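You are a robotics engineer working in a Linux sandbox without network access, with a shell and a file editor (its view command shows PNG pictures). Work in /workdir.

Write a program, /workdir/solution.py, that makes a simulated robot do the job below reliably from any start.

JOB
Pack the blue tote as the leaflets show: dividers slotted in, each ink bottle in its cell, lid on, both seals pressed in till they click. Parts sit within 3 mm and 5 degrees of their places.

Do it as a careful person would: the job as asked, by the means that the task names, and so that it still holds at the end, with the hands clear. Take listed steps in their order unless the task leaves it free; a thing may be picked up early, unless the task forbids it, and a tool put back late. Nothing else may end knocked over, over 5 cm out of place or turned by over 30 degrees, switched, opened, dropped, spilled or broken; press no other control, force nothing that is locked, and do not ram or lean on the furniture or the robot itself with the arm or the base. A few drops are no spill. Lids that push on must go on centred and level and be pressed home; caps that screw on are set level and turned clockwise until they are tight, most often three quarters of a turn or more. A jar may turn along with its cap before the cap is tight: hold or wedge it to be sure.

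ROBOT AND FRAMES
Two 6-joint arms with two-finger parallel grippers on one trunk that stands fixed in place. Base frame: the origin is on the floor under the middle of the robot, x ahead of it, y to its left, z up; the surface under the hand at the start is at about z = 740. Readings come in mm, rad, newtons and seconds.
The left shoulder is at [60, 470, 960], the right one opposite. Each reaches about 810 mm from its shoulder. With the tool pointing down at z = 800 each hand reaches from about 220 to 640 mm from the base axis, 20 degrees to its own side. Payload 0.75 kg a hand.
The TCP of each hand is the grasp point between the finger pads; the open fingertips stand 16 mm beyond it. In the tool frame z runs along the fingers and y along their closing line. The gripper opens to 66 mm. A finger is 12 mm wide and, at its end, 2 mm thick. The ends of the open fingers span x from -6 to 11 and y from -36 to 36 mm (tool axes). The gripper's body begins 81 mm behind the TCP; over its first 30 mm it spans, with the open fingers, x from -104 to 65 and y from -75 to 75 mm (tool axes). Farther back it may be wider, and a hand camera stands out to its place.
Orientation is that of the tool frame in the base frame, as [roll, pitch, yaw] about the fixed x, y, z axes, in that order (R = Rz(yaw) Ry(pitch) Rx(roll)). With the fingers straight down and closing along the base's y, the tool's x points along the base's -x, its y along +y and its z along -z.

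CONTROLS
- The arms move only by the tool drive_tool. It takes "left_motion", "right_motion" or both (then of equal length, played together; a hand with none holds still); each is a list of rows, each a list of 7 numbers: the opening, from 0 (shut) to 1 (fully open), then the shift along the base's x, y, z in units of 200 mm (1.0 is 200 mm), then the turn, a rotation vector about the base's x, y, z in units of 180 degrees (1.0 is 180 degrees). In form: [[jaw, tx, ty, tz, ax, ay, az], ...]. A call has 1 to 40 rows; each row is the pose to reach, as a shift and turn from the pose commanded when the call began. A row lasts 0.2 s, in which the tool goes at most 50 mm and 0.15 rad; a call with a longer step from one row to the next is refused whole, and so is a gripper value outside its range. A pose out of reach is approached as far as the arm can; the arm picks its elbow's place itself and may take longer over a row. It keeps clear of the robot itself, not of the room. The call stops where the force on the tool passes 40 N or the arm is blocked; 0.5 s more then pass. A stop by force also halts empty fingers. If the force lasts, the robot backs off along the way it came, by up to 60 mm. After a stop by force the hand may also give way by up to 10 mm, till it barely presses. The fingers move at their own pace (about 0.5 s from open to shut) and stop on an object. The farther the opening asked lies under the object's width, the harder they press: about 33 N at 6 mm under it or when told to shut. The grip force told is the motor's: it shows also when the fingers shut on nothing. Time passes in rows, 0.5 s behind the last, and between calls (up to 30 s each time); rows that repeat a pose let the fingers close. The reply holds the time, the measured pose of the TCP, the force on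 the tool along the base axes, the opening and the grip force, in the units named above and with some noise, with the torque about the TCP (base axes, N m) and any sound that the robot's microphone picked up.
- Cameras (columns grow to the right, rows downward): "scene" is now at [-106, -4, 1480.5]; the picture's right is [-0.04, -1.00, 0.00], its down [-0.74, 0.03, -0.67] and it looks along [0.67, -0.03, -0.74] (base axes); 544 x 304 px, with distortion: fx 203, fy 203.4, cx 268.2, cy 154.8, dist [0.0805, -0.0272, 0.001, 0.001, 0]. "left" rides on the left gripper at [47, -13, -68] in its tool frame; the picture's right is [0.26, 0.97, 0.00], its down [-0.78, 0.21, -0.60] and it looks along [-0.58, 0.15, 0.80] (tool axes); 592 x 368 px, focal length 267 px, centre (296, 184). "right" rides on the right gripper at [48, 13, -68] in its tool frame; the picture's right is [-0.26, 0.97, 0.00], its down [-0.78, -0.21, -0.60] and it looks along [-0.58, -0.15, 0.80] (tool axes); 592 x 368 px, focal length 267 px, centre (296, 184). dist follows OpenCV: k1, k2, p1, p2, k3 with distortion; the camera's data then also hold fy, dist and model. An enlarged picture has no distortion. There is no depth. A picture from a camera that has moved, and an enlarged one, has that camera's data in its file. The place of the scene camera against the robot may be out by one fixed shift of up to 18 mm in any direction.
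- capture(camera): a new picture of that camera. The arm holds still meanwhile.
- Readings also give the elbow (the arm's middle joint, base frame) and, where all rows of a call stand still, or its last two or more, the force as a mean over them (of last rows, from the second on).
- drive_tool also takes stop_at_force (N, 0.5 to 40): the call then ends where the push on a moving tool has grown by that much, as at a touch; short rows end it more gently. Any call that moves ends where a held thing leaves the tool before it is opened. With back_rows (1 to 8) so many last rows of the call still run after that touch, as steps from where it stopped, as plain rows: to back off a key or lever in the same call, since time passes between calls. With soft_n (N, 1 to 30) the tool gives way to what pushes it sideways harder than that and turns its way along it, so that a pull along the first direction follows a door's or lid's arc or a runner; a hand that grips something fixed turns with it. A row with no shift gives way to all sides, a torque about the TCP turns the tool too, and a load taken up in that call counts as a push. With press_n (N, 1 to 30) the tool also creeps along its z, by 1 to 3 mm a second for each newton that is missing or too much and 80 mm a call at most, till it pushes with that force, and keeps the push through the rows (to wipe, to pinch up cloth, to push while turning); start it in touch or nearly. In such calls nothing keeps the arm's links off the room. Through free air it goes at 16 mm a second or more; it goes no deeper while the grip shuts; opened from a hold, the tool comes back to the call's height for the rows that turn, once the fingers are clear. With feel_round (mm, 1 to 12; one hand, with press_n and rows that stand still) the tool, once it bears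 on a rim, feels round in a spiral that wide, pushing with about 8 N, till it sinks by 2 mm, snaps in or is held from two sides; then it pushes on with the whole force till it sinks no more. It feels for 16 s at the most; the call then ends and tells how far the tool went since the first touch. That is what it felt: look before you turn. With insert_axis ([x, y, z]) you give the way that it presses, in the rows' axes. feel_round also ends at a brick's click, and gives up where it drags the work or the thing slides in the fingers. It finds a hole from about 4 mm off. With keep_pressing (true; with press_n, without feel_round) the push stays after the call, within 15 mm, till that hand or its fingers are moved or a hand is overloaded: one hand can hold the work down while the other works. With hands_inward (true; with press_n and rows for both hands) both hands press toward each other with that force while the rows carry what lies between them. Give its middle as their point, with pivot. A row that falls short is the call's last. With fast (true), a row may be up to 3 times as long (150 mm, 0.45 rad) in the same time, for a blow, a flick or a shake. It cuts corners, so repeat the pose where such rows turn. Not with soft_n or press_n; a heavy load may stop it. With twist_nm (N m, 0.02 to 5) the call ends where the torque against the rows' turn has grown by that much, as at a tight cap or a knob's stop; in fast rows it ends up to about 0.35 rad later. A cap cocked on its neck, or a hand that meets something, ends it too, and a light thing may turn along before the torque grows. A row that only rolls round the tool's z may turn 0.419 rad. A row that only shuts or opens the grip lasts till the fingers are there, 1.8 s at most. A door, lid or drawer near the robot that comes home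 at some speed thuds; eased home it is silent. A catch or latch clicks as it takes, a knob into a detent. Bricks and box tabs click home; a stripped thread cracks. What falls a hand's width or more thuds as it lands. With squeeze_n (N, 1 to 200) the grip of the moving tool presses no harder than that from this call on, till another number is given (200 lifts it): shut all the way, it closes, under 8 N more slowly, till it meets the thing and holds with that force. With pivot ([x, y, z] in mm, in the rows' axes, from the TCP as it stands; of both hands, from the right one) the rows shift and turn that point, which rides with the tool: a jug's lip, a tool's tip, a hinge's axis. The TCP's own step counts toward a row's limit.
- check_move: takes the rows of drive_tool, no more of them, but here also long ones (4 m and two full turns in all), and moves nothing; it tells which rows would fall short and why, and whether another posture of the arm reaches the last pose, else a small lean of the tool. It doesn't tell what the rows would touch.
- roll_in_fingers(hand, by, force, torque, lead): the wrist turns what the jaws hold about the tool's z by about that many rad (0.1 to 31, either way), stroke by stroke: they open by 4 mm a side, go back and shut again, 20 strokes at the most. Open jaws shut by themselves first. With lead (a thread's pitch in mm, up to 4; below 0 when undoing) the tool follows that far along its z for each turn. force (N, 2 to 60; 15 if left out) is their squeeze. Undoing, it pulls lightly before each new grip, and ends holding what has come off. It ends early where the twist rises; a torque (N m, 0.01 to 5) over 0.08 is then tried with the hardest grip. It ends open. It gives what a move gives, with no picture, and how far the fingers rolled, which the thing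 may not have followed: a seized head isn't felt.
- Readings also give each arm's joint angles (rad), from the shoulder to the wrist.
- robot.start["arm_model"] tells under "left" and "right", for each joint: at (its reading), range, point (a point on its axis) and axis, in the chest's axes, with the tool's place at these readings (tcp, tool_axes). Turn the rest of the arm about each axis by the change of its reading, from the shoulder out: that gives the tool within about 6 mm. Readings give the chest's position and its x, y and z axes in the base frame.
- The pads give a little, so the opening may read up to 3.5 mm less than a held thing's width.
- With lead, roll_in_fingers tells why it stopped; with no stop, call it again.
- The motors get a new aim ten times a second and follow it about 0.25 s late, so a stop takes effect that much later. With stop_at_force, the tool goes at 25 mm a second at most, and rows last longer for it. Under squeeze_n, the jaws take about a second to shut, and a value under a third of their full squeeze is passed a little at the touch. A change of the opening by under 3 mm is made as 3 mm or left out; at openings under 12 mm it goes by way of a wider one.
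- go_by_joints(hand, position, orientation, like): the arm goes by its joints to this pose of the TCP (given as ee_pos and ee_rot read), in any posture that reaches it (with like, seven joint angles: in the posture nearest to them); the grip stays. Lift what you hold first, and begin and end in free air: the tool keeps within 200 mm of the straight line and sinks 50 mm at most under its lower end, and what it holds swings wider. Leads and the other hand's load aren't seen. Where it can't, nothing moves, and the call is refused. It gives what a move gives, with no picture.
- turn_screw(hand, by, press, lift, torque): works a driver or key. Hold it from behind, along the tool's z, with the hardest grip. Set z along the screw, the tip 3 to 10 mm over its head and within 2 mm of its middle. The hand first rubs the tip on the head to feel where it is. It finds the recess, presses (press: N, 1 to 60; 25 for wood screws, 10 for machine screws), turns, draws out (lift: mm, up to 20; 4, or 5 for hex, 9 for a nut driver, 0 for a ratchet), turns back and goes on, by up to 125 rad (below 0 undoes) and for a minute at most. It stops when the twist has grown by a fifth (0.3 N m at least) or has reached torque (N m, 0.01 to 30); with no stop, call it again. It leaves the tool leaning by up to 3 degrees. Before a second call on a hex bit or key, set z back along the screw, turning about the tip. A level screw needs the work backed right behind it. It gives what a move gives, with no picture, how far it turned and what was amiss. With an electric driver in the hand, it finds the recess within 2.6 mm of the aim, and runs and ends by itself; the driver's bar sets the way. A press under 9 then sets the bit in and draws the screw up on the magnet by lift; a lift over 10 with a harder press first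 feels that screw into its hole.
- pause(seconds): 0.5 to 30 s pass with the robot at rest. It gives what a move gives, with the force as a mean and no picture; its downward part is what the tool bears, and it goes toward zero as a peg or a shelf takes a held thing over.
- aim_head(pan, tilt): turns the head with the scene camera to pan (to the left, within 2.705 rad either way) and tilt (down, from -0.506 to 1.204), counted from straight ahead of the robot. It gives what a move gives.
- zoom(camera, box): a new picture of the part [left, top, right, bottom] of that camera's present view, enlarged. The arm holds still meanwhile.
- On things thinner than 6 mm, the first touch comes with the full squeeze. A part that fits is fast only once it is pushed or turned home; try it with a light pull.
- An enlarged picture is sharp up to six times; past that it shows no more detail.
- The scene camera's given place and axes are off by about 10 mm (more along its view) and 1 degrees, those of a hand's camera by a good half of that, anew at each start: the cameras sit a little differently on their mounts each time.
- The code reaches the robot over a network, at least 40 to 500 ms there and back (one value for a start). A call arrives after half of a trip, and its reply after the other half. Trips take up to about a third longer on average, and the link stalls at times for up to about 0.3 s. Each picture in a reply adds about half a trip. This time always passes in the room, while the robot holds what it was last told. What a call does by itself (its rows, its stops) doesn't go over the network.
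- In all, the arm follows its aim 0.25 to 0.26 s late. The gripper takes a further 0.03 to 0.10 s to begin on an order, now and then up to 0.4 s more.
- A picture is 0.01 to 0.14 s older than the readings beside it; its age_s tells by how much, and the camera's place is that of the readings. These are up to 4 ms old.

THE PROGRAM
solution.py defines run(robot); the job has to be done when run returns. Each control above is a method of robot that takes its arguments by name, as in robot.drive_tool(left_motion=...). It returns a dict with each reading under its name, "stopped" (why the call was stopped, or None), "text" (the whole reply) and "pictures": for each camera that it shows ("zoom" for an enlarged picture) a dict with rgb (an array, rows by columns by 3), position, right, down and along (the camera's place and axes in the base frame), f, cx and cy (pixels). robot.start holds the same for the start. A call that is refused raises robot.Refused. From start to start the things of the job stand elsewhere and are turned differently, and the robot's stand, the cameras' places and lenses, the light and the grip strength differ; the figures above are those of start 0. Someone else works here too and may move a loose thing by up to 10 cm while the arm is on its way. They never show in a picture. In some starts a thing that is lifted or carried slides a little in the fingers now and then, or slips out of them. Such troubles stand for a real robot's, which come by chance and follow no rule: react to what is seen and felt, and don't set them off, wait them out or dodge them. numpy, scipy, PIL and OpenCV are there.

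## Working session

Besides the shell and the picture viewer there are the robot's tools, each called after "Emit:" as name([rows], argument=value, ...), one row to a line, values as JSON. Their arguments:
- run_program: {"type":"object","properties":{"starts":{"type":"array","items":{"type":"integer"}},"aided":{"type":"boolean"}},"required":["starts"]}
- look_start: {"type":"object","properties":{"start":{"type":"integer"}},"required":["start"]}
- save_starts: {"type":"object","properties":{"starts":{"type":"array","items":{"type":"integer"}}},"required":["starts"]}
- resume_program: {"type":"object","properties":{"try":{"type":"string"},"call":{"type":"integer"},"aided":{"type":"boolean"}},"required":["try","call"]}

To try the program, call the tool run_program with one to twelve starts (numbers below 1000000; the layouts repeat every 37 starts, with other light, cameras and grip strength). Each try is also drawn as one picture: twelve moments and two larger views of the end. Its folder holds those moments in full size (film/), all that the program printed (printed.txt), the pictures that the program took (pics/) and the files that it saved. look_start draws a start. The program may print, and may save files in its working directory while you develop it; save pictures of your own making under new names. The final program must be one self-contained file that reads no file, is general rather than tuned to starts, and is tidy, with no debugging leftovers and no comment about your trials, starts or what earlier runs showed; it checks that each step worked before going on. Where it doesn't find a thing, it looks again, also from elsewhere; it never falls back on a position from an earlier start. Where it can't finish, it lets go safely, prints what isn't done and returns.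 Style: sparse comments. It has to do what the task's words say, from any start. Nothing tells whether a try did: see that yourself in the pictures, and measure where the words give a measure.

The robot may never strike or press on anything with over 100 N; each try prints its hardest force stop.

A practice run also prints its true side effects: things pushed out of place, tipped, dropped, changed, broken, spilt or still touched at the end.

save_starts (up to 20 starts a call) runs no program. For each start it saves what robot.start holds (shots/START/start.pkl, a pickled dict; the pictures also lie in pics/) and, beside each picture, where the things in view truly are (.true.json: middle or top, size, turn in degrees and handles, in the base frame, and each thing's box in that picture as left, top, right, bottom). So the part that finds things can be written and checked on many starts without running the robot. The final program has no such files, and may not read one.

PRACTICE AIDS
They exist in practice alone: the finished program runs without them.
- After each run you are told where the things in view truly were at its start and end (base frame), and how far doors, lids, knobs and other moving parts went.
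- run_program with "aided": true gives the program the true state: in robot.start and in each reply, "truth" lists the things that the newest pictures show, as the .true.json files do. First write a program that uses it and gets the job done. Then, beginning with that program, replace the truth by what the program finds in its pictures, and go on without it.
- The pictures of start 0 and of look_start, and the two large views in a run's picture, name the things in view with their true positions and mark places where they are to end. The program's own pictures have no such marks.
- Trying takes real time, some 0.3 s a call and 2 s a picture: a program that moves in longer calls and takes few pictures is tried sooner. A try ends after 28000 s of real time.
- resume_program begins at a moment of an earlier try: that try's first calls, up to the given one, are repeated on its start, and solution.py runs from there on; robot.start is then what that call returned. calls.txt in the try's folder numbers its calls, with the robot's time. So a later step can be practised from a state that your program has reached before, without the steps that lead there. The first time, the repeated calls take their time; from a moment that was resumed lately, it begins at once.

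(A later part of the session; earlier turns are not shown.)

```bash
cd /workdir; mkdir -p bak/v14 && cp src/*.py bak/v14/ && cat src/a_base.py src/b_arm.py src/c_shapes.py
```

```text
"""Packs the blue tote: dividers, ink bottles, lid and seals.

Poses are 4x4 matrices in the base frame (mm). Every part is located by fitting its known
shape to the edges in a picture; the same fits calibrate the arms and the cameras.
"""
import contextlib
import copy
import functools
import itertools

import cv2
import numpy as np
from numpy.linalg import inv
from scipy.spatial import ConvexHull
from scipy.spatial.transform import Rotation

TABLE = 740.0
HANDS = ("left", "right")
SIDE, OTHER = {"left": -1, "right": 1}, {"left": "right", "right": "left"}
X, Y, Z = np.eye(3)
DEG = np.pi / 180


class Trouble(Exception):
    """A step did not work."""


def must(done, otherwise):
    if not done:
        raise Trouble(otherwise)


# ---------------------------------------------------------------- geometry

def rx(a):
    c, s = np.cos(a), np.sin(a)
    return np.array([[1, 0, 0], [0, c, -s], [0, s, c]])


def ry(a):
    c, s = np.cos(a), np.sin(a)
    return np.array([[c, 0, s], [0, 1, 0], [-s, 0, c]])


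def rz(a):
    c, s = np.cos(a), np.sin(a)
    return np.array([[c, -s, 0], [s, c, 0], [0, 0, 1]])


def turn(v):
    return cv2.Rodrigues(np.array(v, float))[0]


def rotvec(R):
    v = 0.5 * np.array([R[2, 1] - R[1, 2], R[0, 2] - R[2, 0], R[1, 0] - R[0, 1]])
    s, c = np.linalg.norm(v), (np.trace(R) - 1) / 2
    if c < -0.9:
        return Rotation.from_matrix(R).as_rotvec()
    return v * (np.arctan2(s, c) / s if s > 1e-12 else 1)


def pose(p=(0, 0, 0), R=None):
    T = np.eye(4)
    T[:3, 3] = p
    if R is not None:
        T[:3, :3] = R
    return T


def flat(x, y, yaw, z=TABLE):
    return pose((x, y, z), rz(yaw))


def apply(T, P):
    return np.asarray(P, float) @ T[:3, :3].T + T[:3, 3]


def nudge(v):
    return pose(v[:3], turn(v[3:]))


def gap(A, B):
    """The shift and turn, in A's axes, that lead from A to B."""
    D = inv(A) @ B
    return np.r_[D[:3, 3], rotvec(D[:3, :3])]


def shifted(T, d):
    return pose(d) @ T


def yaw_of(T):
    return np.arctan2(T[1, 0], T[0, 0])


def wrap(a, period=2 * np.pi):
    return (a + period / 2) % period - period / 2


def unit(v):
    v = np.asarray(v, float)
    return v / (np.linalg.norm(v, axis=-1, keepdims=True) + 1e-12)


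def norm(v):
    return float(np.linalg.norm(v))


# ---------------------------------------------------------------- arm kinematics

SHOULDER = {"left": np.array([60.0, 470, 960]), "right": np.array([60.0, -470, 960])}
UPPER, FORE, HAND = float(np.hypot(60, 300)), 300.0, 199.8
CRANK = float(np.arctan2(60, 300))
TOOL_AXES = np.array([[0, 0, 1.0], [0, 1, 0], [-1, 0, 0]])
DOWN = np.diag([-1.0, 1, -1])
LOW = np.array([-2.0, -1.2, 0.2, -2.2, 0.2, -2.85])
HIGH = np.array([2.0, 1.19, 2.7, 2.2, 2.08, 2.85])


def links(hand, q):
    """Elbow, wrist and tool pose at the joint angles q."""
    side = SIDE[hand]
    base = rz(side * q[0])
    elbow = SHOULDER[hand] + base @ ry(q[1]) @ [60.0, 0, 300]
    fore = base @ ry(q[1] + q[2] - np.pi / 2)
    wrist = elbow + FORE * fore[:, 0]
    R = fore @ rx(side * q[3]) @ ry(q[4]) @ rx(side * q[5])
    return elbow, wrist, pose(wrist + HAND * R[:, 0], R @ TOOL_AXES)


def forward(hand, q):
    return links(hand, q)[2]


def inverses(hand, T):
    """Joint angles for a stack of tool poses, and how far the wrist lies from the shoulder."""
    side = SIDE[hand]
    d = T[:, :3, 3] - HAND * T[:, :3, 2] - SHOULDER[hand].astype(T.dtype)
    span = np.sqrt(np.einsum("ij,ij->i", d, d))
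    r = np.clip(span, 50, UPPER + FORE - 0.1)
    azimuth, rise = np.arctan2(d[:, 1], d[:, 0]), np.arctan2(d[:, 2], np.hypot(d[:, 0], d[:, 1]))
    q1 = np.pi / 2 - CRANK - rise - np.arccos((UPPER ** 2 + r ** 2 - FORE ** 2) / (2 * UPPER * r))
    pitch = np.arccos((FORE ** 2 + r ** 2 - UPPER ** 2) / (2 * FORE * r)) - rise
    ca, sa, cp, sp = np.cos(azimuth), np.sin(azimuth), np.cos(pitch), np.sin(pitch)
    fore = np.stack([ca * cp, sa * cp, -sp, -sa, ca, 0 * ca, ca * sp, sa * sp, cp], 1).reshape(-1, 3, 3)
    M = fore @ T[:, :3, :3]
    return np.c_[side * azimuth, q1, np.pi / 2 - q1 + pitch, side * np.arctan2(M[:, 1, 2], -M[:, 2, 2]),
                 np.arccos(np.clip(M[:, 0, 2], -1, 1)), side * np.arctan2(M[:, 0, 1], -M[:, 0, 0])], span


def inverse(hand, T):
    q, span = inverses(hand, T[None])
    return q[0] if span[0] < UPPER + FORE - 1 else None


def strain(hand, T):
    """How badly each pose suits the arm: 0 is at ease, infinite is out of reach."""
    d = T[:, :3, 3] - HAND * T[:, :3, 2] - SHOULDER[hand]
    near, cost = np.einsum("ij,ij->i", d, d) < 597 ** 2, np.full(len(T), np.inf, np.float32)
    q, span = inverses(hand, T[near].astype(np.float32))
    limits = np.maximum(0, [(span - 540) / 40, (q[:, 1] - 1.12) / 0.045, (0.4 - q[:, 4]) / 0.15])
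    ease = (limits ** 2).sum(0) + 0.15 * q[:, 3] ** 2 + 0.03 * q[:, 5] ** 2
    cost[near] = np.where(((q > LOW) & (q < HIGH)).all(1), ease, np.inf)
    return cost


def within_reach(hand, T, span=585):
    d = T[:3, 3] - HAND * T[:3, 2] - SHOULDER[hand]
    return shifted(T, -unit(d) * max(0, norm(d) - span))


def leaning(bearing, tilt, roll=0.0):
    """The tool points down, tilted towards the bearing; unrolled, its camera is underneath."""
    return rz(bearing) @ ry(-tilt) @ DOWN @ rz(roll)


def bearing_of(hand, p):
    return np.arctan2(p[1] - SHOULDER[hand][1], p[0] - SHOULDER[hand][0])


def jacobian(hand, q):
    """How the tool shifts and turns, in its own axes, with each joint."""
    T = forward(hand, q)
    return np.array([gap(T, forward(hand, q + 1e-5 * e)) / 1e-5 for e in np.eye(6)]).T


def loads(hand, q, extra=0.0):
    """Gravity's torque on each joint, in units of that on a level, stretched shoulder."""
    elbow, wrist, T = links(hand, q)
    side, shoulder = SIDE[hand], SHOULDER[hand]
    base = rz(side * q[0])
    fore = base @ ry(q[1] + q[2] - np.pi / 2)
    grip = T[:3, 3] - 110 * T[:3, 2] - 10 * T[:3, 0]
    masses = [(0.7, 0.3 * shoulder + 0.7 * elbow, 1), (0.75, (elbow + wrist) / 2, 2),
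              (0.8, grip, 5), (extra, T[:3, 3], 5)]
    joints = [(shoulder, side * Z), (shoulder, base[:, 1]), (elbow, base[:, 1]), (wrist, side * fore[:, 0]),
              (wrist, (fore @ rx(side * q[3]))[:, 1]), (wrist, side * T[:3, 2])]
    return np.array([sum(m * (a[1] * (p[0] - o[0]) - a[0] * (p[1] - o[1])) for m, p, last in masses if j <= last)
                     for j, (o, a) in enumerate(joints)]) / 1000


# ---------------------------------------------------------------- one arm

SAG = np.array([0, 30, 24, 110, 90, 0]) * 1e-3
PLAY = np.array([4.4, 10.8, 7.5, 2.8, 3.4, 4.5]) * 1e-3
CLOSE = np.array([0.8, 1.0, 1.5, 2.5, 2.5, 4]) * 1e-3
WANDER = np.array([0.6] * 3 + [0.002] * 3)
READING = np.array([0.1] * 3 + [0.0006] * 3)
LIMITS = np.array([[-3.0, -1.7, 0.06, -3.0, 0.1, -3.04], [3.0, 1.21, 3.0, 3.0, 2.17, 3.04]])
OPEN = 66.0


def told(reply, hand):
    return pose(reply[hand + "_ee_pos"], Rotation.from_euler("xyz", reply[hand + "_ee_rot"]).as_matrix())


def euler(T):
    return [float(a) for a in Rotation.from_matrix(T[:3, :3]).as_euler("xyz")]


def line(A, B, step=6.0):
    d, w = B[:3, 3] - A[:3, 3], rotvec(B[:3, :3] @ A[:3, :3].T)
    n = int(max(norm(d) / step, norm(w) * 400 / step)) + 1
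    return [pose(A[:3, 3] + d * t, turn(w * t) @ A[:3, :3]) for t in np.arange(1, n + 1) / n]


class Arm:
    """Each joint sags under its load and lags by its play; both are learnt and commanded ahead."""

    def __init__(self, robot, hand):
        self.robot, self.hand = robot, hand
        self.offset = np.zeros(6)
        self.jaw, self.load, self.snapped = OPEN, 0.0, False
        self.give = np.c_[SAG, PLAY, np.zeros(6)]
        self.doubt = np.array([np.diag([0.2 * s, 0.25 * p, 0.002]) ** 2 for s, p in zip(SAG, PLAY)])
        self.read(robot.start)
        self.aim, self.adrift = self.q - self.sag(self.q), True

    def read(self, reply):
        q = np.delete(np.array(reply[self.hand + "_joint angles"], float), 2)
        J = jacobian(self.hand, q) / READING[:, None]
        self.q = q + np.linalg.solve(J.T @ J + np.eye(6) / 0.001 ** 2, J.T @ (gap(forward(self.hand, q), told(reply, self.hand)) / READING))
        self.width = float(reply[self.hand + "_gripper_width"])
        self.force = np.array(reply[self.hand + "_ft_force"], float)
        self.text = reply["text"]
        self.snapped |= any(sound in str(reply.get("heard")) for sound in ("snap", "click"))

    def tool(self):
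        return forward(self.hand, self.q + self.offset)

    def joints(self, T):
        q = inverse(self.hand, T)
        must(q is not None, "a pose is out of reach")
        return np.clip(q - self.offset, LIMITS[0], LIMITS[1])

    def sag(self, q):
        return self.give[:, 0] * loads(self.hand, q, self.load) + self.give[:, 2]

    def home(self, q):
        """Goes to q by the joints, which also makes the commanded pose known again."""
        aim = q - self.sag(q)
        T = forward(self.hand, aim)
        self.read(self.robot.go_by_joints(hand=self.hand, position=[float(v) for v in T[:3, 3]], orientation=euler(T),
                                          like=[float(a) for a in np.insert(aim, 2, 0)]))
        self.aim, self.adrift = aim, False

    def send(self, aims, **options):
        """Plays joint commands as rows; tells whether they all ran."""
        rows, last, before = [], self.aim, forward(self.hand, self.aim)
        for aim in aims:
            T = forward(self.hand, aim)
            d = gap(before, T)
            n = int(max(norm(d[:3]) / 44, norm(d[3:]) / 0.13)) + 1
            rows += [last + (aim - last) * (i + 1) / n for i in range(n)]
            last, before = aim, T
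        for i in range(0, len(rows), 40):
            origin, motion = forward(self.hand, self.aim), []
            for aim in rows[i:i + 40]:
                T = forward(self.hand, aim)
                step = np.r_[(T[:3, 3] - origin[:3, 3]) / 200, rotvec(T[:3, :3] @ origin[:3, :3].T) / np.pi]
                motion.append([self.jaw / OPEN] + [float(v) for v in step])
            reply = self.robot.drive_tool(**{self.hand + "_motion": motion}, **options)
            self.read(reply)
            if reply["stopped"] or "out of reach" in self.text:
                self.aim, self.adrift = self.q - ("measured one" not in str(reply["stopped"])) * self.sag(self.q), True
                return False
            self.aim = aim
        return True

    def follow(self, path, learn=True, hold=2):
        """Leads the joints through path, one point a row, and ends with the play relaxed."""
        start, mark, way, aims = self.q, self.q.copy(), np.zeros(6), []
        for i, q in enumerate(path):
            ahead = path[min(i + 1, len(path) - 1)]
            moving = np.abs(ahead - mark) > CLOSE
            way = np.where(moving, np.sign(ahead - mark), way)
            mark = np.where(moving, ahead, mark)
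            if i == 0:
                aims.append(start - self.sag(start) + 0.8 * way * self.give[:, 1])
            aims.append(q - self.sag(q) + way * self.give[:, 1])
        end, peak = path[-1], aims[-1]
        if not self.send(aims + [peak] * hold + [end - self.sag(end)]):
            return False
        if learn and not self.adrift:
            noise = 1e-6 + ((np.linalg.pinv(jacobian(self.hand, end)) * WANDER) ** 2).sum(1)
            for j in np.flatnonzero(np.abs(end - start) > 0.015):
                row = np.array([loads(self.hand, end, self.load)[j], -way[j], 1])
                P = self.doubt[j] + np.diag([0, 0.03 * PLAY[j], 2e-4]) ** 2
                gain = P @ row / (row @ P @ row + noise[j])
                self.give[j] += gain * np.clip(self.q[j] - peak[j] - row @ self.give[j], -0.008, 0.008)
                self.doubt[j] = P - np.outer(gain, row @ P)
        return True

    def swing(self, *goals, pace=30.0):
        """Through joint positions, in free air."""
        path, q = [], self.q
        for goal in goals:
            poses = [forward(self.hand, q + (goal - q) * t) for t in np.linspace(0, 1, 5)]
            steps = [gap(a, b) for a, b in zip(poses, poses[1:])]
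            n = int(sum(max(norm(d[:3]), 300 * norm(d[3:])) for d in steps) / pace * 1.3) + 2
            t = np.arange(1, n + 1) / n
            path += [q + (goal - q) * s for s in 0.5 * t + 0.25 * (1 - np.cos(np.pi * t))]
            q = goal
        return self.follow(path)

    def slide(self, T, step=6.0, learn=True):
        """Straight to the tool pose T."""
        return self.follow([self.joints(P) for P in line(self.tool(), T, step)], learn)

    def settle(self, T, within=0.7, tries=6, point=(0, 0, 0), learn=True):
        """Corrects till the given point of the tool is where T has it; height counts half."""
        goal, extra = self.joints(T), np.zeros(6)
        for i in range(tries + 1):
            miss = apply(self.tool(), point) - apply(T, point)
            if i == tries or norm(miss * [1, 1, 0.5]) < within * (1 + 0.1 * i) and norm(gap(T, self.tool())[3:]) < 0.015:
                return miss
            self.follow([goal + extra], learn, hold=1)
            extra += 0.25 * (goal - self.q)

    def grip(self, opening, rows=4, **options):
        self.jaw = float(np.clip(opening, 0, OPEN))
        self.send([self.aim] * rows, **options)
        return self.width


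# ---------------------------------------------------------------- shapes

class Solid:
    """A convex body."""

    def __init__(self, corners):
        self.corners = np.array(corners, float)
        self.hull = ConvexHull(self.corners)
        self.planes = np.unique(self.hull.equations.round(5), axis=0)
        self.middle = (self.corners.min(0) + self.corners.max(0)) / 2
        self.radius = np.linalg.norm(self.corners - self.middle, axis=1).max()

    def distance(self, P):
        return (P @ self.planes[:, :3].T + self.planes[:, 3]).max(-1)

    def hides(self, eye, P, grow):
        a, b = (Q @ self.planes[:, :3].T + self.planes[:, 3] - grow for Q in (eye, P))
        t = a / np.where(a == b, 1e-9, a - b)
        enter, leave = np.where(a > 0, t, 0).max(1), np.where(b > 0, t, 1).min(1)
        return (enter < leave) & ~((a > 0) & (b > 0)).any(1)

    def skin(self, step):
        """Points on the surface, about step apart."""
        P = []
        for tri in self.corners[self.hull.simplices]:
            n = int(np.ptp(tri, axis=0).max() / step * 2) + 1
            P.append(np.array([(i, j, n - i - j) for i in range(n + 1) for j in range(n + 1 - i)]) @ tri / n)
        P = np.vstack([self.corners] + P)
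        return P[np.unique(np.round(P / step), axis=0, return_index=True)[1]]


def block(xs, ys, zs):
    return Solid(list(itertools.product(xs, ys, zs)))


def lattice(xs, ys, zs, step):
    return np.array(list(itertools.product(*(np.arange(low, high + 1, step) for low, high in (xs, ys, zs)))))


def lathe(profile):
    return Solid([(r * np.cos(a), r * np.sin(a), z) for r, z in profile for a in np.arange(16) * np.pi / 8])


def stroke(a, b, outward, step=5.0):
    """Edge samples: point, direction, and the way that leads off the face."""
    a, b = np.array(a, float), np.array(b, float)
    n = max(1, round(norm(b - a) / step))
    return np.array([np.r_[a + (b - a) * (i + 0.5) / n, unit(b - a), outward] for i in range(n)])


def rims(corners, across, step=4.0):
    """Both rims of a plate, each sample with the normals of its two faces; the corners run round across."""
    corners, rows = np.array(corners, float), []
    for a, b in zip(corners, np.roll(corners, -1, 0)):
        side = unit(np.cross(b - a, across))
        for d in (across, -across):
            samples = stroke(a + d, b + d, unit(side + unit(d)), step)
            rows.append(np.c_[samples, np.tile(np.r_[side, unit(d)], (len(samples), 1))])
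    return np.vstack(rows)


def slab(hx, hy, low, high, step=5.0):
    return rims([(x, y, (low + high) / 2) for x, y in ((-hx, -hy), (hx, -hy), (hx, hy), (-hx, hy))], Z * (high - low) / 2, step)


def frame(hx, hy, z, way=1, step=5.0):
    return np.vstack([stroke((-hx, s * hy, z), (hx, s * hy, z), s * way * Y, step) for s in (1, -1)]
                     + [stroke((s * hx, -hy, z), (s * hx, hy, z), s * way * X, step) for s in (1, -1)])


def ring(r, z, x=0.0, way=1, n=24):
    a = np.arange(n) * 2 * np.pi / n
    c, s, o = np.cos(a), np.sin(a), np.zeros(n)
    return np.c_[x + r * c, r * s, o + z, -s, c, o, way * c, way * s, o]


def outline(profile, eye, step):
    """The silhouette of a convex turned body as seen from eye."""
    r, z = np.array([(0, profile[0][1])] + profile + [(0, profile[-1][1])], float).T
    normal = unit(np.c_[np.diff(z), -np.diff(r)])
    cos = (r[1:] - normal[:, 1] * (eye[2] - z[1:]) / np.maximum(normal[:, 0], 1e-9)) / np.hypot(eye[0], eye[1])
    limit, rows = np.arccos(np.clip(cos, -1, 1)), []
    for i in range(1, len(profile) + 1):
        for s in (1, -1):
            n = int(abs(limit[i] - limit[i - 1]) * r[i] / step)
            out = unit(normal[i] + normal[i - 1])
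            rows += [(s * (limit[i - 1] + (limit[i] - limit[i - 1]) * (k + 0.5) / n), r[i], z[i], 0, 1, 0, *out) for k in range(n)]
            dr, dz = r[i + 1] - r[i], z[i + 1] - z[i]
            n = max(1, round(np.hypot(dr, dz) / step)) if 0 < limit[i] < np.pi and dz else 0
            rows += [(s * limit[i], r[i] + dr * (k + 0.5) / n, z[i] + dz * (k + 0.5) / n, dr, 0, dz, *normal[i]) for k in range(n)]
    a, r, z, dr, da, dz, nr, nz = np.reshape(rows, (-1, 8)).T
    c, s = np.cos(a + np.arctan2(eye[1], eye[0])), np.sin(a + np.arctan2(eye[1], eye[0]))
    return np.c_[r * c, r * s, z, unit(np.c_[dr * c - da * s, dr * s + da * c, dz]), nr * c, nr * s, nz]


class Shape:
    def __init__(self, name, colour, solids, edges=(), plates=(), profiles=(), step=3.0, label=()):
        self.name, self.colour, self.solids, self.profiles, self.step = name, colour, solids, profiles, step
        self.tints, self.label = [colour] * bool(colour) + ["grey"] * bool(label), np.vstack([np.zeros((0, 9)), *label])
        self.lines, self.plates = np.vstack([np.zeros((0, 9)), *edges]), np.vstack([np.zeros((0, 15)), *plates])
        self.corners = np.vstack([s.corners for s in solids])
        self.middle = (self.corners.min(0) + self.corners.max(0)) / 2
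        self.radius = np.linalg.norm(self.corners - self.middle, axis=1).max()
        self.turns = np.array([pose(R=rz(a)) for a in np.linspace(0, 2 * np.pi, 24 if profiles else 2, False)])

    def skin(self):
        return np.vstack([s.skin(min(10, self.radius / 5)) for s in self.solids])

    def core(self):
        """Points a little inside the surface."""
        P = np.vstack([s.middle + 0.7 * (s.skin(self.radius / 5) - s.middle) for s in self.solids])
        return P[::len(P) // 120 + 1]

    def edges(self, eye):
        P, ray = self.plates, eye - self.plates[:, :3]
        contour = (P[:, 9:12] * ray).sum(1) * (P[:, 12:] * ray).sum(1) < 0
        facing = (unit(eye - self.label[:, :3]) * unit(self.label[:, :3] * [1, 1, 0])).sum(1) > 0.2
        return np.vstack([self.lines, P[contour, :9], self.label[facing]] + [outline(p, eye, self.step) for p in self.profiles])

    def hides(self, eye, P, grow):
        hit = np.zeros(len(P), bool)
        rays = unit(P - eye)
        for s in self.solids:
            near = ~hit & (np.linalg.norm(np.cross(rays, s.middle - eye), axis=1) < s.radius + 2 * abs(grow))
            if near.any():
                hit[near] = s.hides(eye, P[near], grow)
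        return hit


RIM, FLOOR, HOLE, PITCH = 86.0, 4.0, 147.0, 64.0
SIGNS = list(itertools.product((1, -1), repeat=2))

TOTE = Shape("tote", "blue",
             [block((-132, 132), (-68, 68), (0, FLOOR))]
             + [block((-134, 134), (64 * s, 70 * s), (0, RIM)) for s in (1, -1)]
             + [block((128 * s, 134 * s), (-70, 70), (0, RIM)) for s in (1, -1)]
             + [block((134 * s, 162 * s), (-40, 40), (RIM - 8, RIM)) for s in (1, -1)],
             [frame(128, 64, RIM, -1)]
             + [stroke((-134, 70 * s, RIM), (134, 70 * s, RIM), s * Y) for s in (1, -1)]
             + [stroke((162 * s, -40, RIM), (162 * s, 40, RIM), s * X) for s in (1, -1)]
             + [stroke((136 * s, 40 * t, RIM), (162 * s, 40 * t, RIM), t * Y) for s, t in SIGNS]
             + [stroke((134 * s, 42 * t, RIM), (134 * s, 70 * t, RIM), s * X) for s, t in SIGNS])

BODY = [(25, 0), (26, 1.2), (26, 44), (24.6, 47), (20, 50), (13, 53.5)]
CAP = [(15, 53.3), (15, 72.6)]
LABEL = [np.c_[ring(26.35, z, n=48)[:, :6], [way * Z] * 48] for z, way in ((11.3, -1), (31.9, 1))]
BOTTLE = {c: Shape(c + " bottle", c, [lathe(BODY), lathe(CAP)], profiles=[BODY, CAP], label=LABEL)
          for c in ("green", "yellow", "black", "red")}
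BOTTLES = tuple(BOTTLE.values())
HEAD, STEM = [(9, 16), (9, 30.4), (7.6, 32)], [(1.5, 0), (3, 3), (3, 16)]
SEAL = Shape("seal", "orange", [lathe(HEAD), lathe(STEM)], profiles=[HEAD, STEM], step=1.2)
LID = Shape("lid", "grey", [block((-162, 162), (-70, 70), (6, 10)), block((-45, 45), (-7.3, 7.3), (10, 34)),
                            block((-127, 127), (-63, 63), (0, 6))],
            [frame(44.5, 6.3, 33), ring(4.2, 10, HOLE, -1, 12), ring(4.2, 10, -HOLE, -1, 12)], [slab(162, 70, 6, 10)])
RACK = Shape("rack", "card", [block((-150, 150), (-50, 50), (0, 8))]
             + [block((x - 6, x + 6), (-48, 48), (8, 20)) for x in (-113, -39, 39, 113)], plates=[slab(150, 50, 0, 8)])
HOLDER = Shape("holder", "card", [block((-48, 48), (-17, 17), (0, 22))], plates=[slab(48, 17, 0, 22, 3)])


def divider(name, half, bottom, top):
    corners = [(-half, 8), (3 - half, 0), *bottom, (half - 3, 0), (half, 8), (half, 52), *top, (-half, 52)]
    solid = Solid([(x, y, z) for x, z in corners for y in (-2, 2)])
    return Shape(name, "card", [solid], plates=[rims([(x, 0, z) for x, z in corners], -2 * Y, 3)])


LONG = divider("long divider", 125, [], [(x + d, z) for x in (PITCH, 0, -PITCH)
                                         for d, z in ((4, 52), (2.4, 49), (2.4, 26), (-2.4, 26), (-2.4, 49), (-4, 52))])
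SHORT = divider("short divider", 61, [(-4.5, 0), (-2.4, 3), (-2.4, 27), (2.4, 27), (2.4, 3), (4.5, 0)], [])
DIVIDERS = (LONG, SHORT)
TRUNK = Shape("trunk", None, [block((-300, 177), (-640, 640), (700, 838))])

FINGER = [(x, y, z) for xs, ys, z in (((-2, 8), (0, 1.5), 15.5), ((-21.5, 18), (0, 25), -40)) for x in xs for y in ys]
KNUCKLE = [(x, y, z) for xs, ys, z in (((-20, 18), (0, 23), -35), ((-26, 28), (0, 28), -48), ((-28, 28), (0, 30), -81))
           for x in xs for y in ys]
HOUSING = [block((-30, 30), (-75, 75), (-111, -81)), block((-104, -30), (-24, 24), (-135, -81)),
           block((-35, 35), (-35, 35), (-200, -111)), block((30, 66), (-26, 26), (-100, -68))]


@functools.lru_cache(None)
def gripper(opening, fingers_only=False):
    solids, edges = [] if fingers_only else list(HOUSING), []
    for s in (1, -1):
        place = lambda p: (p[0], s * (opening / 2 + p[1]), p[2])
        solids += [Solid([place(p) for p in part]) for part in (FINGER, KNUCKLE)]
        edges += [stroke(place((8.44, 2.33, 14)), place((13.63, 13.93, -12)), s * Y, 1.5),
                  stroke(place((-1, 0, 15.5)), place((7, 0, 15.5)), Z, 1.0),
                  stroke(place((-2.49, 0.14, 13)), place((-14.46, 3.49, -20)), -s * Y, 1.5)]
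    return Shape("gripper", None, solids, edges)
```

Emit:
run_program(starts=[425,427,429,431,433,435,437,439], aided=true)

```text
start 425: the program ran to its end; ended at 1568 s after 1028 calls; force stops 0; side effects: none; picture: runs/039_start425/film.png
truly, at the start (base frame, mm): blue tote middle [481.0, -73.0, 783.0], turned 89.0 degrees; long divider middle [351.0, 36.0, 774.0], turned -96.0 degrees; short divider middle [324.0, 118.0, 774.0], turned -96.0 degrees; short divider middle [306.0, -37.0, 774.0], turned -96.0 degrees; short divider middle [288.0, 122.0, 774.0], turned -96.0 degrees; red ink bottle middle [431.0, 404.0, 776.0], turned 68.0 degrees; black ink bottle middle [447.0, 180.0, 776.0], turned -179.0 degrees; yellow ink bottle middle [611.0, 162.0, 776.0], turned 147.0 degrees; green ink bottle middle [576.0, 455.0, 776.0], turned 137.0 degrees; green ink bottle middle [624.0, 60.0, 776.0], turned -43.0 degrees; yellow ink bottle middle [337.0, 464.0, 776.0], turned -109.0 degrees; black ink bottle middle [444.0, 272.0, 776.0], turned -111.0 degrees; red ink bottle middle [363.0, 272.0, 776.0], turned 174.0 degrees; grey tote lid middle [423.0, -427.0, 757.0], turned -22.0 degrees; orange seal middle [239.0, -224.0, 749.0], turned 122.0 degrees; orange seal middle [349.0, -147.0, 749.0], turned -14.0 degrees
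truly, at the end (base frame, mm): blue tote middle [463.0, -3.0, 783.0], turned 81.0 degrees; long divider middle [464.0, -3.0, 770.0], turned -99.0 degrees; short divider middle [473.0, 60.0, 770.0], turned 171.0 degrees; short divider middle [454.0, -66.0, 770.0], turned 171.0 degrees; short divider middle [464.0, -3.0, 770.0], turned 171.0 degrees; red ink bottle middle [431.0, 404.0, 776.0], turned 68.0 degrees; black ink bottle middle [447.0, 180.0, 776.0], turned -179.0 degrees; yellow ink bottle middle [503.0, 19.0, 780.0], turned 145.0 degrees; green ink bottle middle [576.0, 455.0, 776.0], turned 137.0 degrees; green ink bottle middle [624.0, 60.0, 776.0], turned -43.0 degrees; yellow ink bottle middle [510.0, 76.0, 805.0], turned -139.0 degrees; black ink bottle middle [437.0, 34.0, 780.0], turned -104.0 degrees; red ink bottle middle [446.0, 98.0, 780.0], turned 111.0 degrees; grey tote lid middle [423.0, -427.0, 757.0], turned -22.0 degrees; orange seal middle [243.0, -203.0, 749.0], turned 150.0 degrees; orange seal middle [349.0, -147.0, 749.0], turned -14.0 degrees
trying again: dropped for practice
trying again: the arm was stopped
trying again: dropped for practice
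trying again: the arm was stopped
trying again: dropped for practice
trying again: the yellow bottle is not where it was
trying again: the yellow bottle is not where it was
trying again: the yellow bottle is not where it was
trying again: the yellow bottle is not where it was
trying again: the yellow bottle is not where it was
trying again: the yellow bottle is not where it was
trying again: the yellow bottle is not where it was
trying again: the yellow bottle is not where it was
trying again: the yellow bottle is not where it was
trying again: the yellow bottle is not where it was
trying again: the yellow bottle is not where it was
trying again: the yellow bottle is not where it was
trying again: the yellow bottle is not where it was
stopped: no green bottle is in sight and reach
undone 8

start 427: the program ran to its end; ended at 1989 s after 1072 calls; force stops 0; side effects: none; picture: runs/039_start427/film.png
truly, at the start (base frame, mm): blue tote middle [564.0, 1.0, 783.0], turned 75.0 degrees; long divider middle [397.0, -20.0, 774.0], turned -98.0 degrees; short divider middle [372.0, 63.0, 774.0], turned -98.0 degrees; short divider middle [351.0, -92.0, 774.0], turned -98.0 degrees; short divider middle [337.0, 67.0, 774.0], turned -98.0 degrees; red ink bottle middle [661.0, 261.0, 776.0], turned -109.0 degrees; black ink bottle middle [332.0, 283.0, 776.0], turned -60.0 degrees; yellow ink bottle middle [507.0, 253.0, 776.0], turned 168.0 degrees; green ink bottle middle [419.0, 337.0, 776.0], turned -91.0 degrees; green ink bottle middle [466.0, 415.0, 776.0], turned -97.0 degrees; yellow ink bottle middle [428.0, 494.0, 776.0], turned 22.0 degrees; black ink bottle middle [578.0, 344.0, 776.0], turned 4.0 degrees; red ink bottle middle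 [420.0, 234.0, 776.0], turned 9.0 degrees; grey tote lid middle [438.0, -439.0, 757.0], turned -71.0 degrees; orange seal middle [645.0, -206.0, 749.0], turned -160.0 degrees; orange seal middle [471.0, -235.0, 749.0], turned -5.0 degrees
truly, at the end (base frame, mm): blue tote middle [506.0, 84.0, 783.0], turned 82.0 degrees; long divider middle [506.0, 84.0, 770.0], turned -98.0 degrees; short divider middle [506.0, 84.0, 770.0], turned 173.0 degrees; short divider middle [498.0, 21.0, 770.0], turned 172.0 degrees; short divider middle [515.0, 148.0, 770.0], turned -8.0 degrees; red ink bottle middle [529.0, -19.0, 780.0], turned -160.0 degrees; black ink bottle middle [536.0, 48.0, 780.0], turned 118.0 degrees; yellow ink bottle middle [542.0, 112.0, 780.0], turned -138.0 degrees; green ink bottle middle [551.0, 177.0, 780.0], turned 111.0 degrees; green ink bottle middle [472.0, -9.0, 805.0], turned 71.0 degrees; yellow ink bottle middle [470.0, 56.0, 780.0], turned -63.0 degrees; black ink bottle middle [479.0, 118.0, 780.0], turned -4.0 degrees; red ink bottle middle [486.0, 183.0, 780.0], turned 61.0 degrees; grey tote lid middle [438.0, -439.0, 757.0], turned -71.0 degrees; orange seal middle [645.0, -206.0, 749.0], turned -160.0 degrees; orange seal middle [471.0, -235.0, 749.0], turned -5.0 degrees
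trying again: dropped for practice
trying again: dropped for practice
trying again: dropped for practice
trying again: dropped for practice
trying again: the green bottle is not where it was
trying again: the green bottle is not where it was
trying again: the green bottle is not where it was
trying again: the green bottle is not where it was
trying again: the green bottle is not where it was
stopped: no green bottle is in sight and reach
undone 4

start 429: the program ran to its end; ended at 1803 s after 1031 calls; force stops 0; side effects: none; picture: runs/039_start429/film.png
truly, at the start (base frame, mm): blue tote middle [490.0, -50.0, 783.0], turned -90.0 degrees; long divider middle [351.0, -50.0, 774.0], turned -90.0 degrees; short divider middle [315.0, 28.0, 774.0], turned -90.0 degrees; short divider middle [315.0, -128.0, 774.0], turned -90.0 degrees; short divider middle [279.0, 28.0, 774.0], turned -90.0 degrees; red ink bottle middle [613.0, 150.0, 776.0], turned -125.0 degrees; black ink bottle middle [314.0, 259.0, 776.0], turned -89.0 degrees; yellow ink bottle middle [598.0, 252.0, 776.0], turned -12.0 degrees; green ink bottle middle [482.0, 204.0, 776.0], turned -96.0 degrees; green ink bottle middle [499.0, 371.0, 776.0], turned -81.0 degrees; yellow ink bottle middle [281.0, 389.0, 776.0], turned 3.0 degrees; black ink bottle middle [336.0, 161.0, 776.0], turned 129.0 degrees; red ink bottle middle [421.0, 375.0, 776.0], turned 101.0 degrees; grey tote lid middle [531.0, -427.0, 757.0], turned 77.0 degrees; orange seal middle [390.0, -213.0, 749.0], turned 102.0 degrees; orange seal middle [268.0, -359.0, 749.0], turned -59.0 degrees
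truly, at the end (base frame, mm): blue tote middle [458.0, 16.0, 783.0], turned -83.0 degrees; long divider middle [458.0, 17.0, 770.0], turned -83.0 degrees; short divider middle [458.0, 16.0, 770.0], turned 7.0 degrees; short divider middle [466.0, -47.0, 770.0], turned 7.0 degrees; short divider middle [450.0, 80.0, 770.0], turned 7.0 degrees; red ink bottle middle [502.0, -75.0, 780.0], turned -133.0 degrees; black ink bottle middle [452.0, 62.0, 821.0], turned -8.0 degrees; yellow ink bottle middle [491.0, 52.0, 780.0], turned -36.0 degrees; green ink bottle middle [479.0, 117.0, 780.0], turned 107.0 degrees; green ink bottle middle [438.0, -83.0, 780.0], turned 133.0 degrees; yellow ink bottle middle [431.0, -20.0, 780.0], turned -79.0 degrees; black ink bottle middle [419.0, 41.0, 780.0], turned 166.0 degrees; red ink bottle middle [413.0, 109.0, 780.0], turned 34.0 degrees; grey tote lid middle [531.0, -427.0, 757.0], turned 77.0 degrees; orange seal middle [390.0, -213.0, 749.0], turned 102.0 degrees; orange seal middle [268.0, -359.0, 749.0], turned -59.0 degrees
trying again: dropped for practice
trying again: dropped for practice
trying again: dropped for practice
stopped: no black bottle is in sight and reach
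undone 4

start 431: the program ran to its end; ended at 1825 s after 871 calls; force stops 0; side effects: none; picture: runs/039_start431/film.png
truly, at the start (base frame, mm): blue tote middle [560.0, -27.0, 783.0], turned -88.0 degrees; long divider middle [406.0, -54.0, 774.0], turned -100.0 degrees; short divider middle [384.0, 29.0, 774.0], turned -100.0 degrees; short divider middle [356.0, -124.0, 774.0], turned -100.0 degrees; short divider middle [349.0, 36.0, 774.0], turned -100.0 degrees; red ink bottle middle [468.0, 355.0, 776.0], turned -165.0 degrees; black ink bottle middle [383.0, 189.0, 776.0], turned -44.0 degrees; yellow ink bottle middle [681.0, 61.0, 776.0], turned -3.0 degrees; green ink bottle middle [332.0, 319.0, 776.0], turned 101.0 degrees; green ink bottle middle [526.0, 185.0, 776.0], turned -90.0 degrees; yellow ink bottle middle [546.0, 365.0, 776.0], turned -169.0 degrees; black ink bottle middle [641.0, 225.0, 776.0], turned 104.0 degrees; red ink bottle middle [515.0, 271.0, 776.0], turned -69.0 degrees; grey tote lid middle [492.0, -408.0, 757.0], turned -1.0 degrees; orange seal middle [465.0, -257.0, 749.0], turned -68.0 degrees; orange seal middle [292.0, -317.0, 749.0], turned 117.0 degrees
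truly, at the end (base frame, mm): blue tote middle [523.0, 63.0, 783.0], turned -96.0 degrees; long divider middle [523.0, 62.0, 770.0], turned -96.0 degrees; short divider middle [530.0, 126.0, 770.0], turned 174.0 degrees; short divider middle [523.0, 63.0, 770.0], turned 174.0 degrees; short divider middle [516.0, -1.0, 770.0], turned 174.0 degrees; red ink bottle middle [501.0, 162.0, 780.0], turned 154.0 degrees; black ink bottle middle [552.0, 28.0, 780.0], turned 125.0 degrees; yellow ink bottle middle [488.0, 35.0, 780.0], turned -55.0 degrees; green ink bottle middle [332.0, 319.0, 776.0], turned 101.0 degrees; green ink bottle middle [448.0, 262.0, 776.0], turned -90.0 degrees; yellow ink bottle middle [564.0, 144.0, 805.0], turned 141.0 degrees; black ink bottle middle [494.0, 99.0, 780.0], turned 127.0 degrees; red ink bottle middle [515.0, 271.0, 776.0], turned -69.0 degrees; grey tote lid middle [492.0, -408.0, 757.0], turned -1.0 degrees; orange seal middle [459.0, -525.0, 749.0], turned 43.0 degrees; orange seal middle [292.0, -317.0, 749.0], turned 117.0 degrees
trying again: dropped for practice
trying again: dropped for practice
trying again: dropped for practice
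trying again: the yellow bottle is not where it was
trying again: the yellow bottle is not where it was
trying again: the yellow bottle is not where it was
trying again: the yellow bottle is not where it was
stopped: no green bottle is in sight and reach
undone 7

start 433: the program ran to its end; ended at 1873 s after 1168 calls; force stops 0; side effects: none; picture: runs/039_start433/film.png
truly, at the start (base frame, mm): blue tote middle [576.0, -44.0, 783.0], turned 97.0 degrees; long divider middle [445.0, 18.0, 774.0], turned -91.0 degrees; short divider middle [411.0, 97.0, 774.0], turned -91.0 degrees; short divider middle [407.0, -59.0, 774.0], turned -91.0 degrees; short divider middle [375.0, 97.0, 774.0], turned -91.0 degrees; red ink bottle middle [594.0, 362.0, 776.0], turned 73.0 degrees; black ink bottle middle [489.0, 327.0, 776.0], turned 143.0 degrees; yellow ink bottle middle [646.0, 185.0, 776.0], turned 48.0 degrees; green ink bottle middle [408.0, 226.0, 776.0], turned -151.0 degrees; green ink bottle middle [702.0, 287.0, 776.0], turned 15.0 degrees; yellow ink bottle middle [514.0, 173.0, 776.0], turned 101.0 degrees; black ink bottle middle [681.0, 444.0, 776.0], turned -11.0 degrees; red ink bottle middle [556.0, 450.0, 776.0], turned 157.0 degrees; grey tote lid middle [572.0, -414.0, 757.0], turned -2.0 degrees; orange seal middle [412.0, -239.0, 749.0], turned -30.0 degrees; orange seal middle [353.0, -360.0, 749.0], turned 170.0 degrees
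truly, at the end (base frame, mm): blue tote middle [556.0, 183.0, 783.0], turned 90.0 degrees; long divider middle [556.0, 182.0, 770.0], turned -90.0 degrees; short divider middle [556.0, 246.0, 770.0], turned -180.0 degrees; short divider middle [556.0, 118.0, 770.0], turned -180.0 degrees; short divider middle [556.0, 183.0, 770.0], turned -180.0 degrees; red ink bottle middle [519.0, 278.0, 780.0], turned 117.0 degrees; black ink bottle middle [523.0, 211.0, 780.0], turned -127.0 degrees; yellow ink bottle middle [589.0, 213.0, 780.0], turned 18.0 degrees; green ink bottle middle [592.0, 276.0, 780.0], turned 45.0 degrees; green ink bottle middle [556.0, 251.0, 822.0], turned 5.0 degrees; yellow ink bottle middle [523.0, 151.0, 780.0], turned 179.0 degrees; black ink bottle middle [590.0, 148.0, 780.0], turned -108.0 degrees; red ink bottle middle [589.0, 86.0, 780.0], turned 157.0 degrees; grey tote lid middle [572.0, -414.0, 757.0], turned -2.0 degrees; orange seal middle [412.0, -239.0, 749.0], turned -30.0 degrees; orange seal middle [353.0, -360.0, 749.0], turned 170.0 degrees
trying again: dropped for practice
trying again: dropped for practice
trying again: dropped for practice
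trying again: dropped for practice
stopped: no green bottle is in sight and reach
undone 4

start 435: the program ran to its end; ended at 2147 s after 1134 calls; force stops 0; side effects: none; picture: runs/039_start435/film.png
truly, at the start (base frame, mm): blue tote middle [516.0, -155.0, 783.0], turned -89.0 degrees; long divider middle [401.0, -150.0, 774.0], turned -90.0 degrees; short divider middle [365.0, -72.0, 774.0], turned -90.0 degrees; short divider middle [365.0, -228.0, 774.0], turned -90.0 degrees; short divider middle [329.0, -72.0, 774.0], turned -90.0 degrees; red ink bottle middle [697.0, 167.0, 776.0], turned -85.0 degrees; black ink bottle middle [328.0, 99.0, 776.0], turned 174.0 degrees; yellow ink bottle middle [590.0, 88.0, 776.0], turned -128.0 degrees; green ink bottle middle [513.0, 306.0, 776.0], turned 173.0 degrees; green ink bottle middle [439.0, 88.0, 776.0], turned -44.0 degrees; yellow ink bottle middle [327.0, 246.0, 776.0], turned -16.0 degrees; black ink bottle middle [444.0, 221.0, 776.0], turned -172.0 degrees; red ink bottle middle [640.0, -175.0, 776.0], turned 25.0 degrees; grey tote lid middle [477.0, -593.0, 757.0], turned 21.0 degrees; orange seal middle [284.0, -29.0, 749.0], turned -58.0 degrees; seal holder middle [365.0, -355.0, 751.0], turned -90.0 degrees
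truly, at the end (base frame, mm): blue tote middle [497.0, -201.0, 783.0], turned -91.0 degrees; long divider middle [497.0, -201.0, 770.0], turned 89.0 degrees; short divider middle [497.0, -201.0, 770.0], turned 179.0 degrees; short divider middle [497.0, -137.0, 770.0], turned 179.0 degrees; short divider middle [496.0, -265.0, 770.0], turned 179.0 degrees; red ink bottle middle [465.0, -103.0, 780.0], turned 18.0 degrees; black ink bottle middle [529.0, -235.0, 780.0], turned -131.0 degrees; yellow ink bottle middle [464.0, -232.0, 780.0], turned 119.0 degrees; green ink bottle middle [464.0, -297.0, 780.0], turned -98.0 degrees; green ink bottle middle [530.0, -104.0, 780.0], turned -44.0 degrees; yellow ink bottle middle [530.0, -169.0, 780.0], turned -61.0 degrees; black ink bottle middle [465.0, -168.0, 780.0], turned -172.0 degrees; red ink bottle middle [528.0, -297.0, 780.0], turned -80.0 degrees; grey tote lid middle [477.0, -593.0, 757.0], turned 21.0 degrees; orange seal middle [284.0, -29.0, 749.0], turned -58.0 degrees; orange seal middle [598.0, -382.0, 749.0], turned -112.0 degrees
trying again: the tote is not where it was
trying again: the seal lies otherwise than it seemed
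trying again: dropped for practice
trying again: dropped for practice
trying again: dropped for practice
trying again: dropped for practice
undone 0

start 437: the program ran to its end; ended at 1913 s after 1185 calls; force stops 0; side effects: none; picture: runs/039_start437/film.png
truly, at the start (base frame, mm): blue tote middle [563.0, -69.0, 783.0], turned -94.0 degrees; long divider middle [382.0, -56.0, 774.0], turned -86.0 degrees; short divider middle [341.0, 20.0, 774.0], turned -86.0 degrees; short divider middle [352.0, -136.0, 774.0], turned -86.0 degrees; short divider middle [305.0, 17.0, 774.0], turned -86.0 degrees; red ink bottle middle [449.0, 182.0, 776.0], turned 84.0 degrees; black ink bottle middle [333.0, 180.0, 776.0], turned 90.0 degrees; yellow ink bottle middle [495.0, 285.0, 776.0], turned -110.0 degrees; green ink bottle middle [370.0, 264.0, 776.0], turned 13.0 degrees; green ink bottle middle [503.0, 388.0, 776.0], turned -94.0 degrees; yellow ink bottle middle [376.0, 373.0, 776.0], turned -53.0 degrees; black ink bottle middle [653.0, 275.0, 776.0], turned -122.0 degrees; red ink bottle middle [587.0, 195.0, 776.0], turned -9.0 degrees; grey tote lid middle [479.0, -463.0, 757.0], turned -7.0 degrees; orange seal middle [582.0, -320.0, 749.0], turned -11.0 degrees; orange seal middle [446.0, -54.0, 749.0], turned 31.0 degrees
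truly, at the end (base frame, mm): blue tote middle [474.0, 65.0, 783.0], turned -90.0 degrees; long divider middle [474.0, 66.0, 770.0], turned -90.0 degrees; short divider middle [474.0, 129.0, 770.0], turned -180.0 degrees; short divider middle [474.0, 1.0, 770.0], turned 0.0 degrees; short divider middle [474.0, 65.0, 770.0], turned -180.0 degrees; red ink bottle middle [441.0, 161.0, 780.0], turned 69.0 degrees; black ink bottle middle [506.0, 32.0, 780.0], turned 3.0 degrees; yellow ink bottle middle [442.0, 33.0, 780.0], turned 171.0 degrees; green ink bottle middle [507.0, 161.0, 780.0], turned -92.0 degrees; green ink bottle middle [442.0, -32.0, 780.0], turned -38.0 degrees; yellow ink bottle middle [507.0, 98.0, 780.0], turned -73.0 degrees; black ink bottle middle [440.0, 97.0, 780.0], turned -177.0 degrees; red ink bottle middle [505.0, -32.0, 780.0], turned 35.0 degrees; grey tote lid middle [479.0, -463.0, 757.0], turned -7.0 degrees; orange seal middle [390.0, -346.0, 749.0], turned 0.0 degrees; orange seal middle [355.0, -313.0, 749.0], turned 0.0 degrees
trying again: dropped for practice
trying again: dropped for practice
trying again: dropped for practice
trying again: dropped for practice
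trying again: dropped for practice
undone 0

start 439: the program ran to its end; ended at 1541 s after 893 calls; force stops 0; side effects: none; picture: runs/039_start439/film.png
truly, at the start (base frame, mm): blue tote middle [475.0, -1.0, 783.0], turned -86.0 degrees; long divider middle [352.0, -19.0, 774.0], turned -93.0 degrees; short divider middle [321.0, 61.0, 774.0], turned -93.0 degrees; short divider middle [312.0, -95.0, 774.0], turned -93.0 degrees; short divider middle [285.0, 63.0, 774.0], turned -93.0 degrees; red ink bottle middle [287.0, 217.0, 776.0], turned 89.0 degrees; black ink bottle middle [432.0, 386.0, 776.0], turned -101.0 degrees; yellow ink bottle middle [590.0, 233.0, 776.0], turned -146.0 degrees; green ink bottle middle [336.0, 441.0, 776.0], turned 125.0 degrees; green ink bottle middle [602.0, 30.0, 776.0], turned -96.0 degrees; yellow ink bottle middle [595.0, 393.0, 776.0], turned -69.0 degrees; black ink bottle middle [346.0, 314.0, 776.0], turned -180.0 degrees; red ink bottle middle [477.0, 288.0, 776.0], turned 21.0 degrees; grey tote lid middle [433.0, -397.0, 757.0], turned 9.0 degrees; orange seal middle [360.0, -265.0, 749.0], turned 165.0 degrees; orange seal middle [420.0, -256.0, 749.0], turned -159.0 degrees
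truly, at the end (base frame, mm): blue tote middle [457.0, 88.0, 783.0], turned -88.0 degrees; long divider middle [458.0, 88.0, 770.0], turned -88.0 degrees; short divider middle [457.0, 88.0, 770.0], turned -179.0 degrees; short divider middle [459.0, 24.0, 770.0], turned 2.0 degrees; short divider middle [456.0, 152.0, 770.0], turned 2.0 degrees; red ink bottle middle [423.0, 184.0, 780.0], turned -64.0 degrees; black ink bottle middle [432.0, 386.0, 776.0], turned -101.0 degrees; yellow ink bottle middle [436.0, 66.0, 811.0], turned 146.0 degrees; green ink bottle middle [487.0, 186.0, 780.0], turned -10.0 degrees; green ink bottle middle [427.0, -8.0, 780.0], turned 129.0 degrees; yellow ink bottle middle [488.0, 122.0, 780.0], turned -84.0 degrees; black ink bottle middle [423.0, 119.0, 780.0], turned -179.0 degrees; red ink bottle middle [477.0, 288.0, 776.0], turned 21.0 degrees; grey tote lid middle [433.0, -397.0, 757.0], turned 9.0 degrees; orange seal middle [360.0, -265.0, 749.0], turned 165.0 degrees; orange seal middle [420.0, -256.0, 749.0], turned -159.0 degrees
trying again: dropped for practice
trying again: dropped for practice
trying again: dropped for practice
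trying again: the yellow bottle is not where it was
trying again: the yellow bottle is not where it was
trying again: the yellow bottle is not where it was
stopped: no yellow bottle is in sight and reach
undone 6
```

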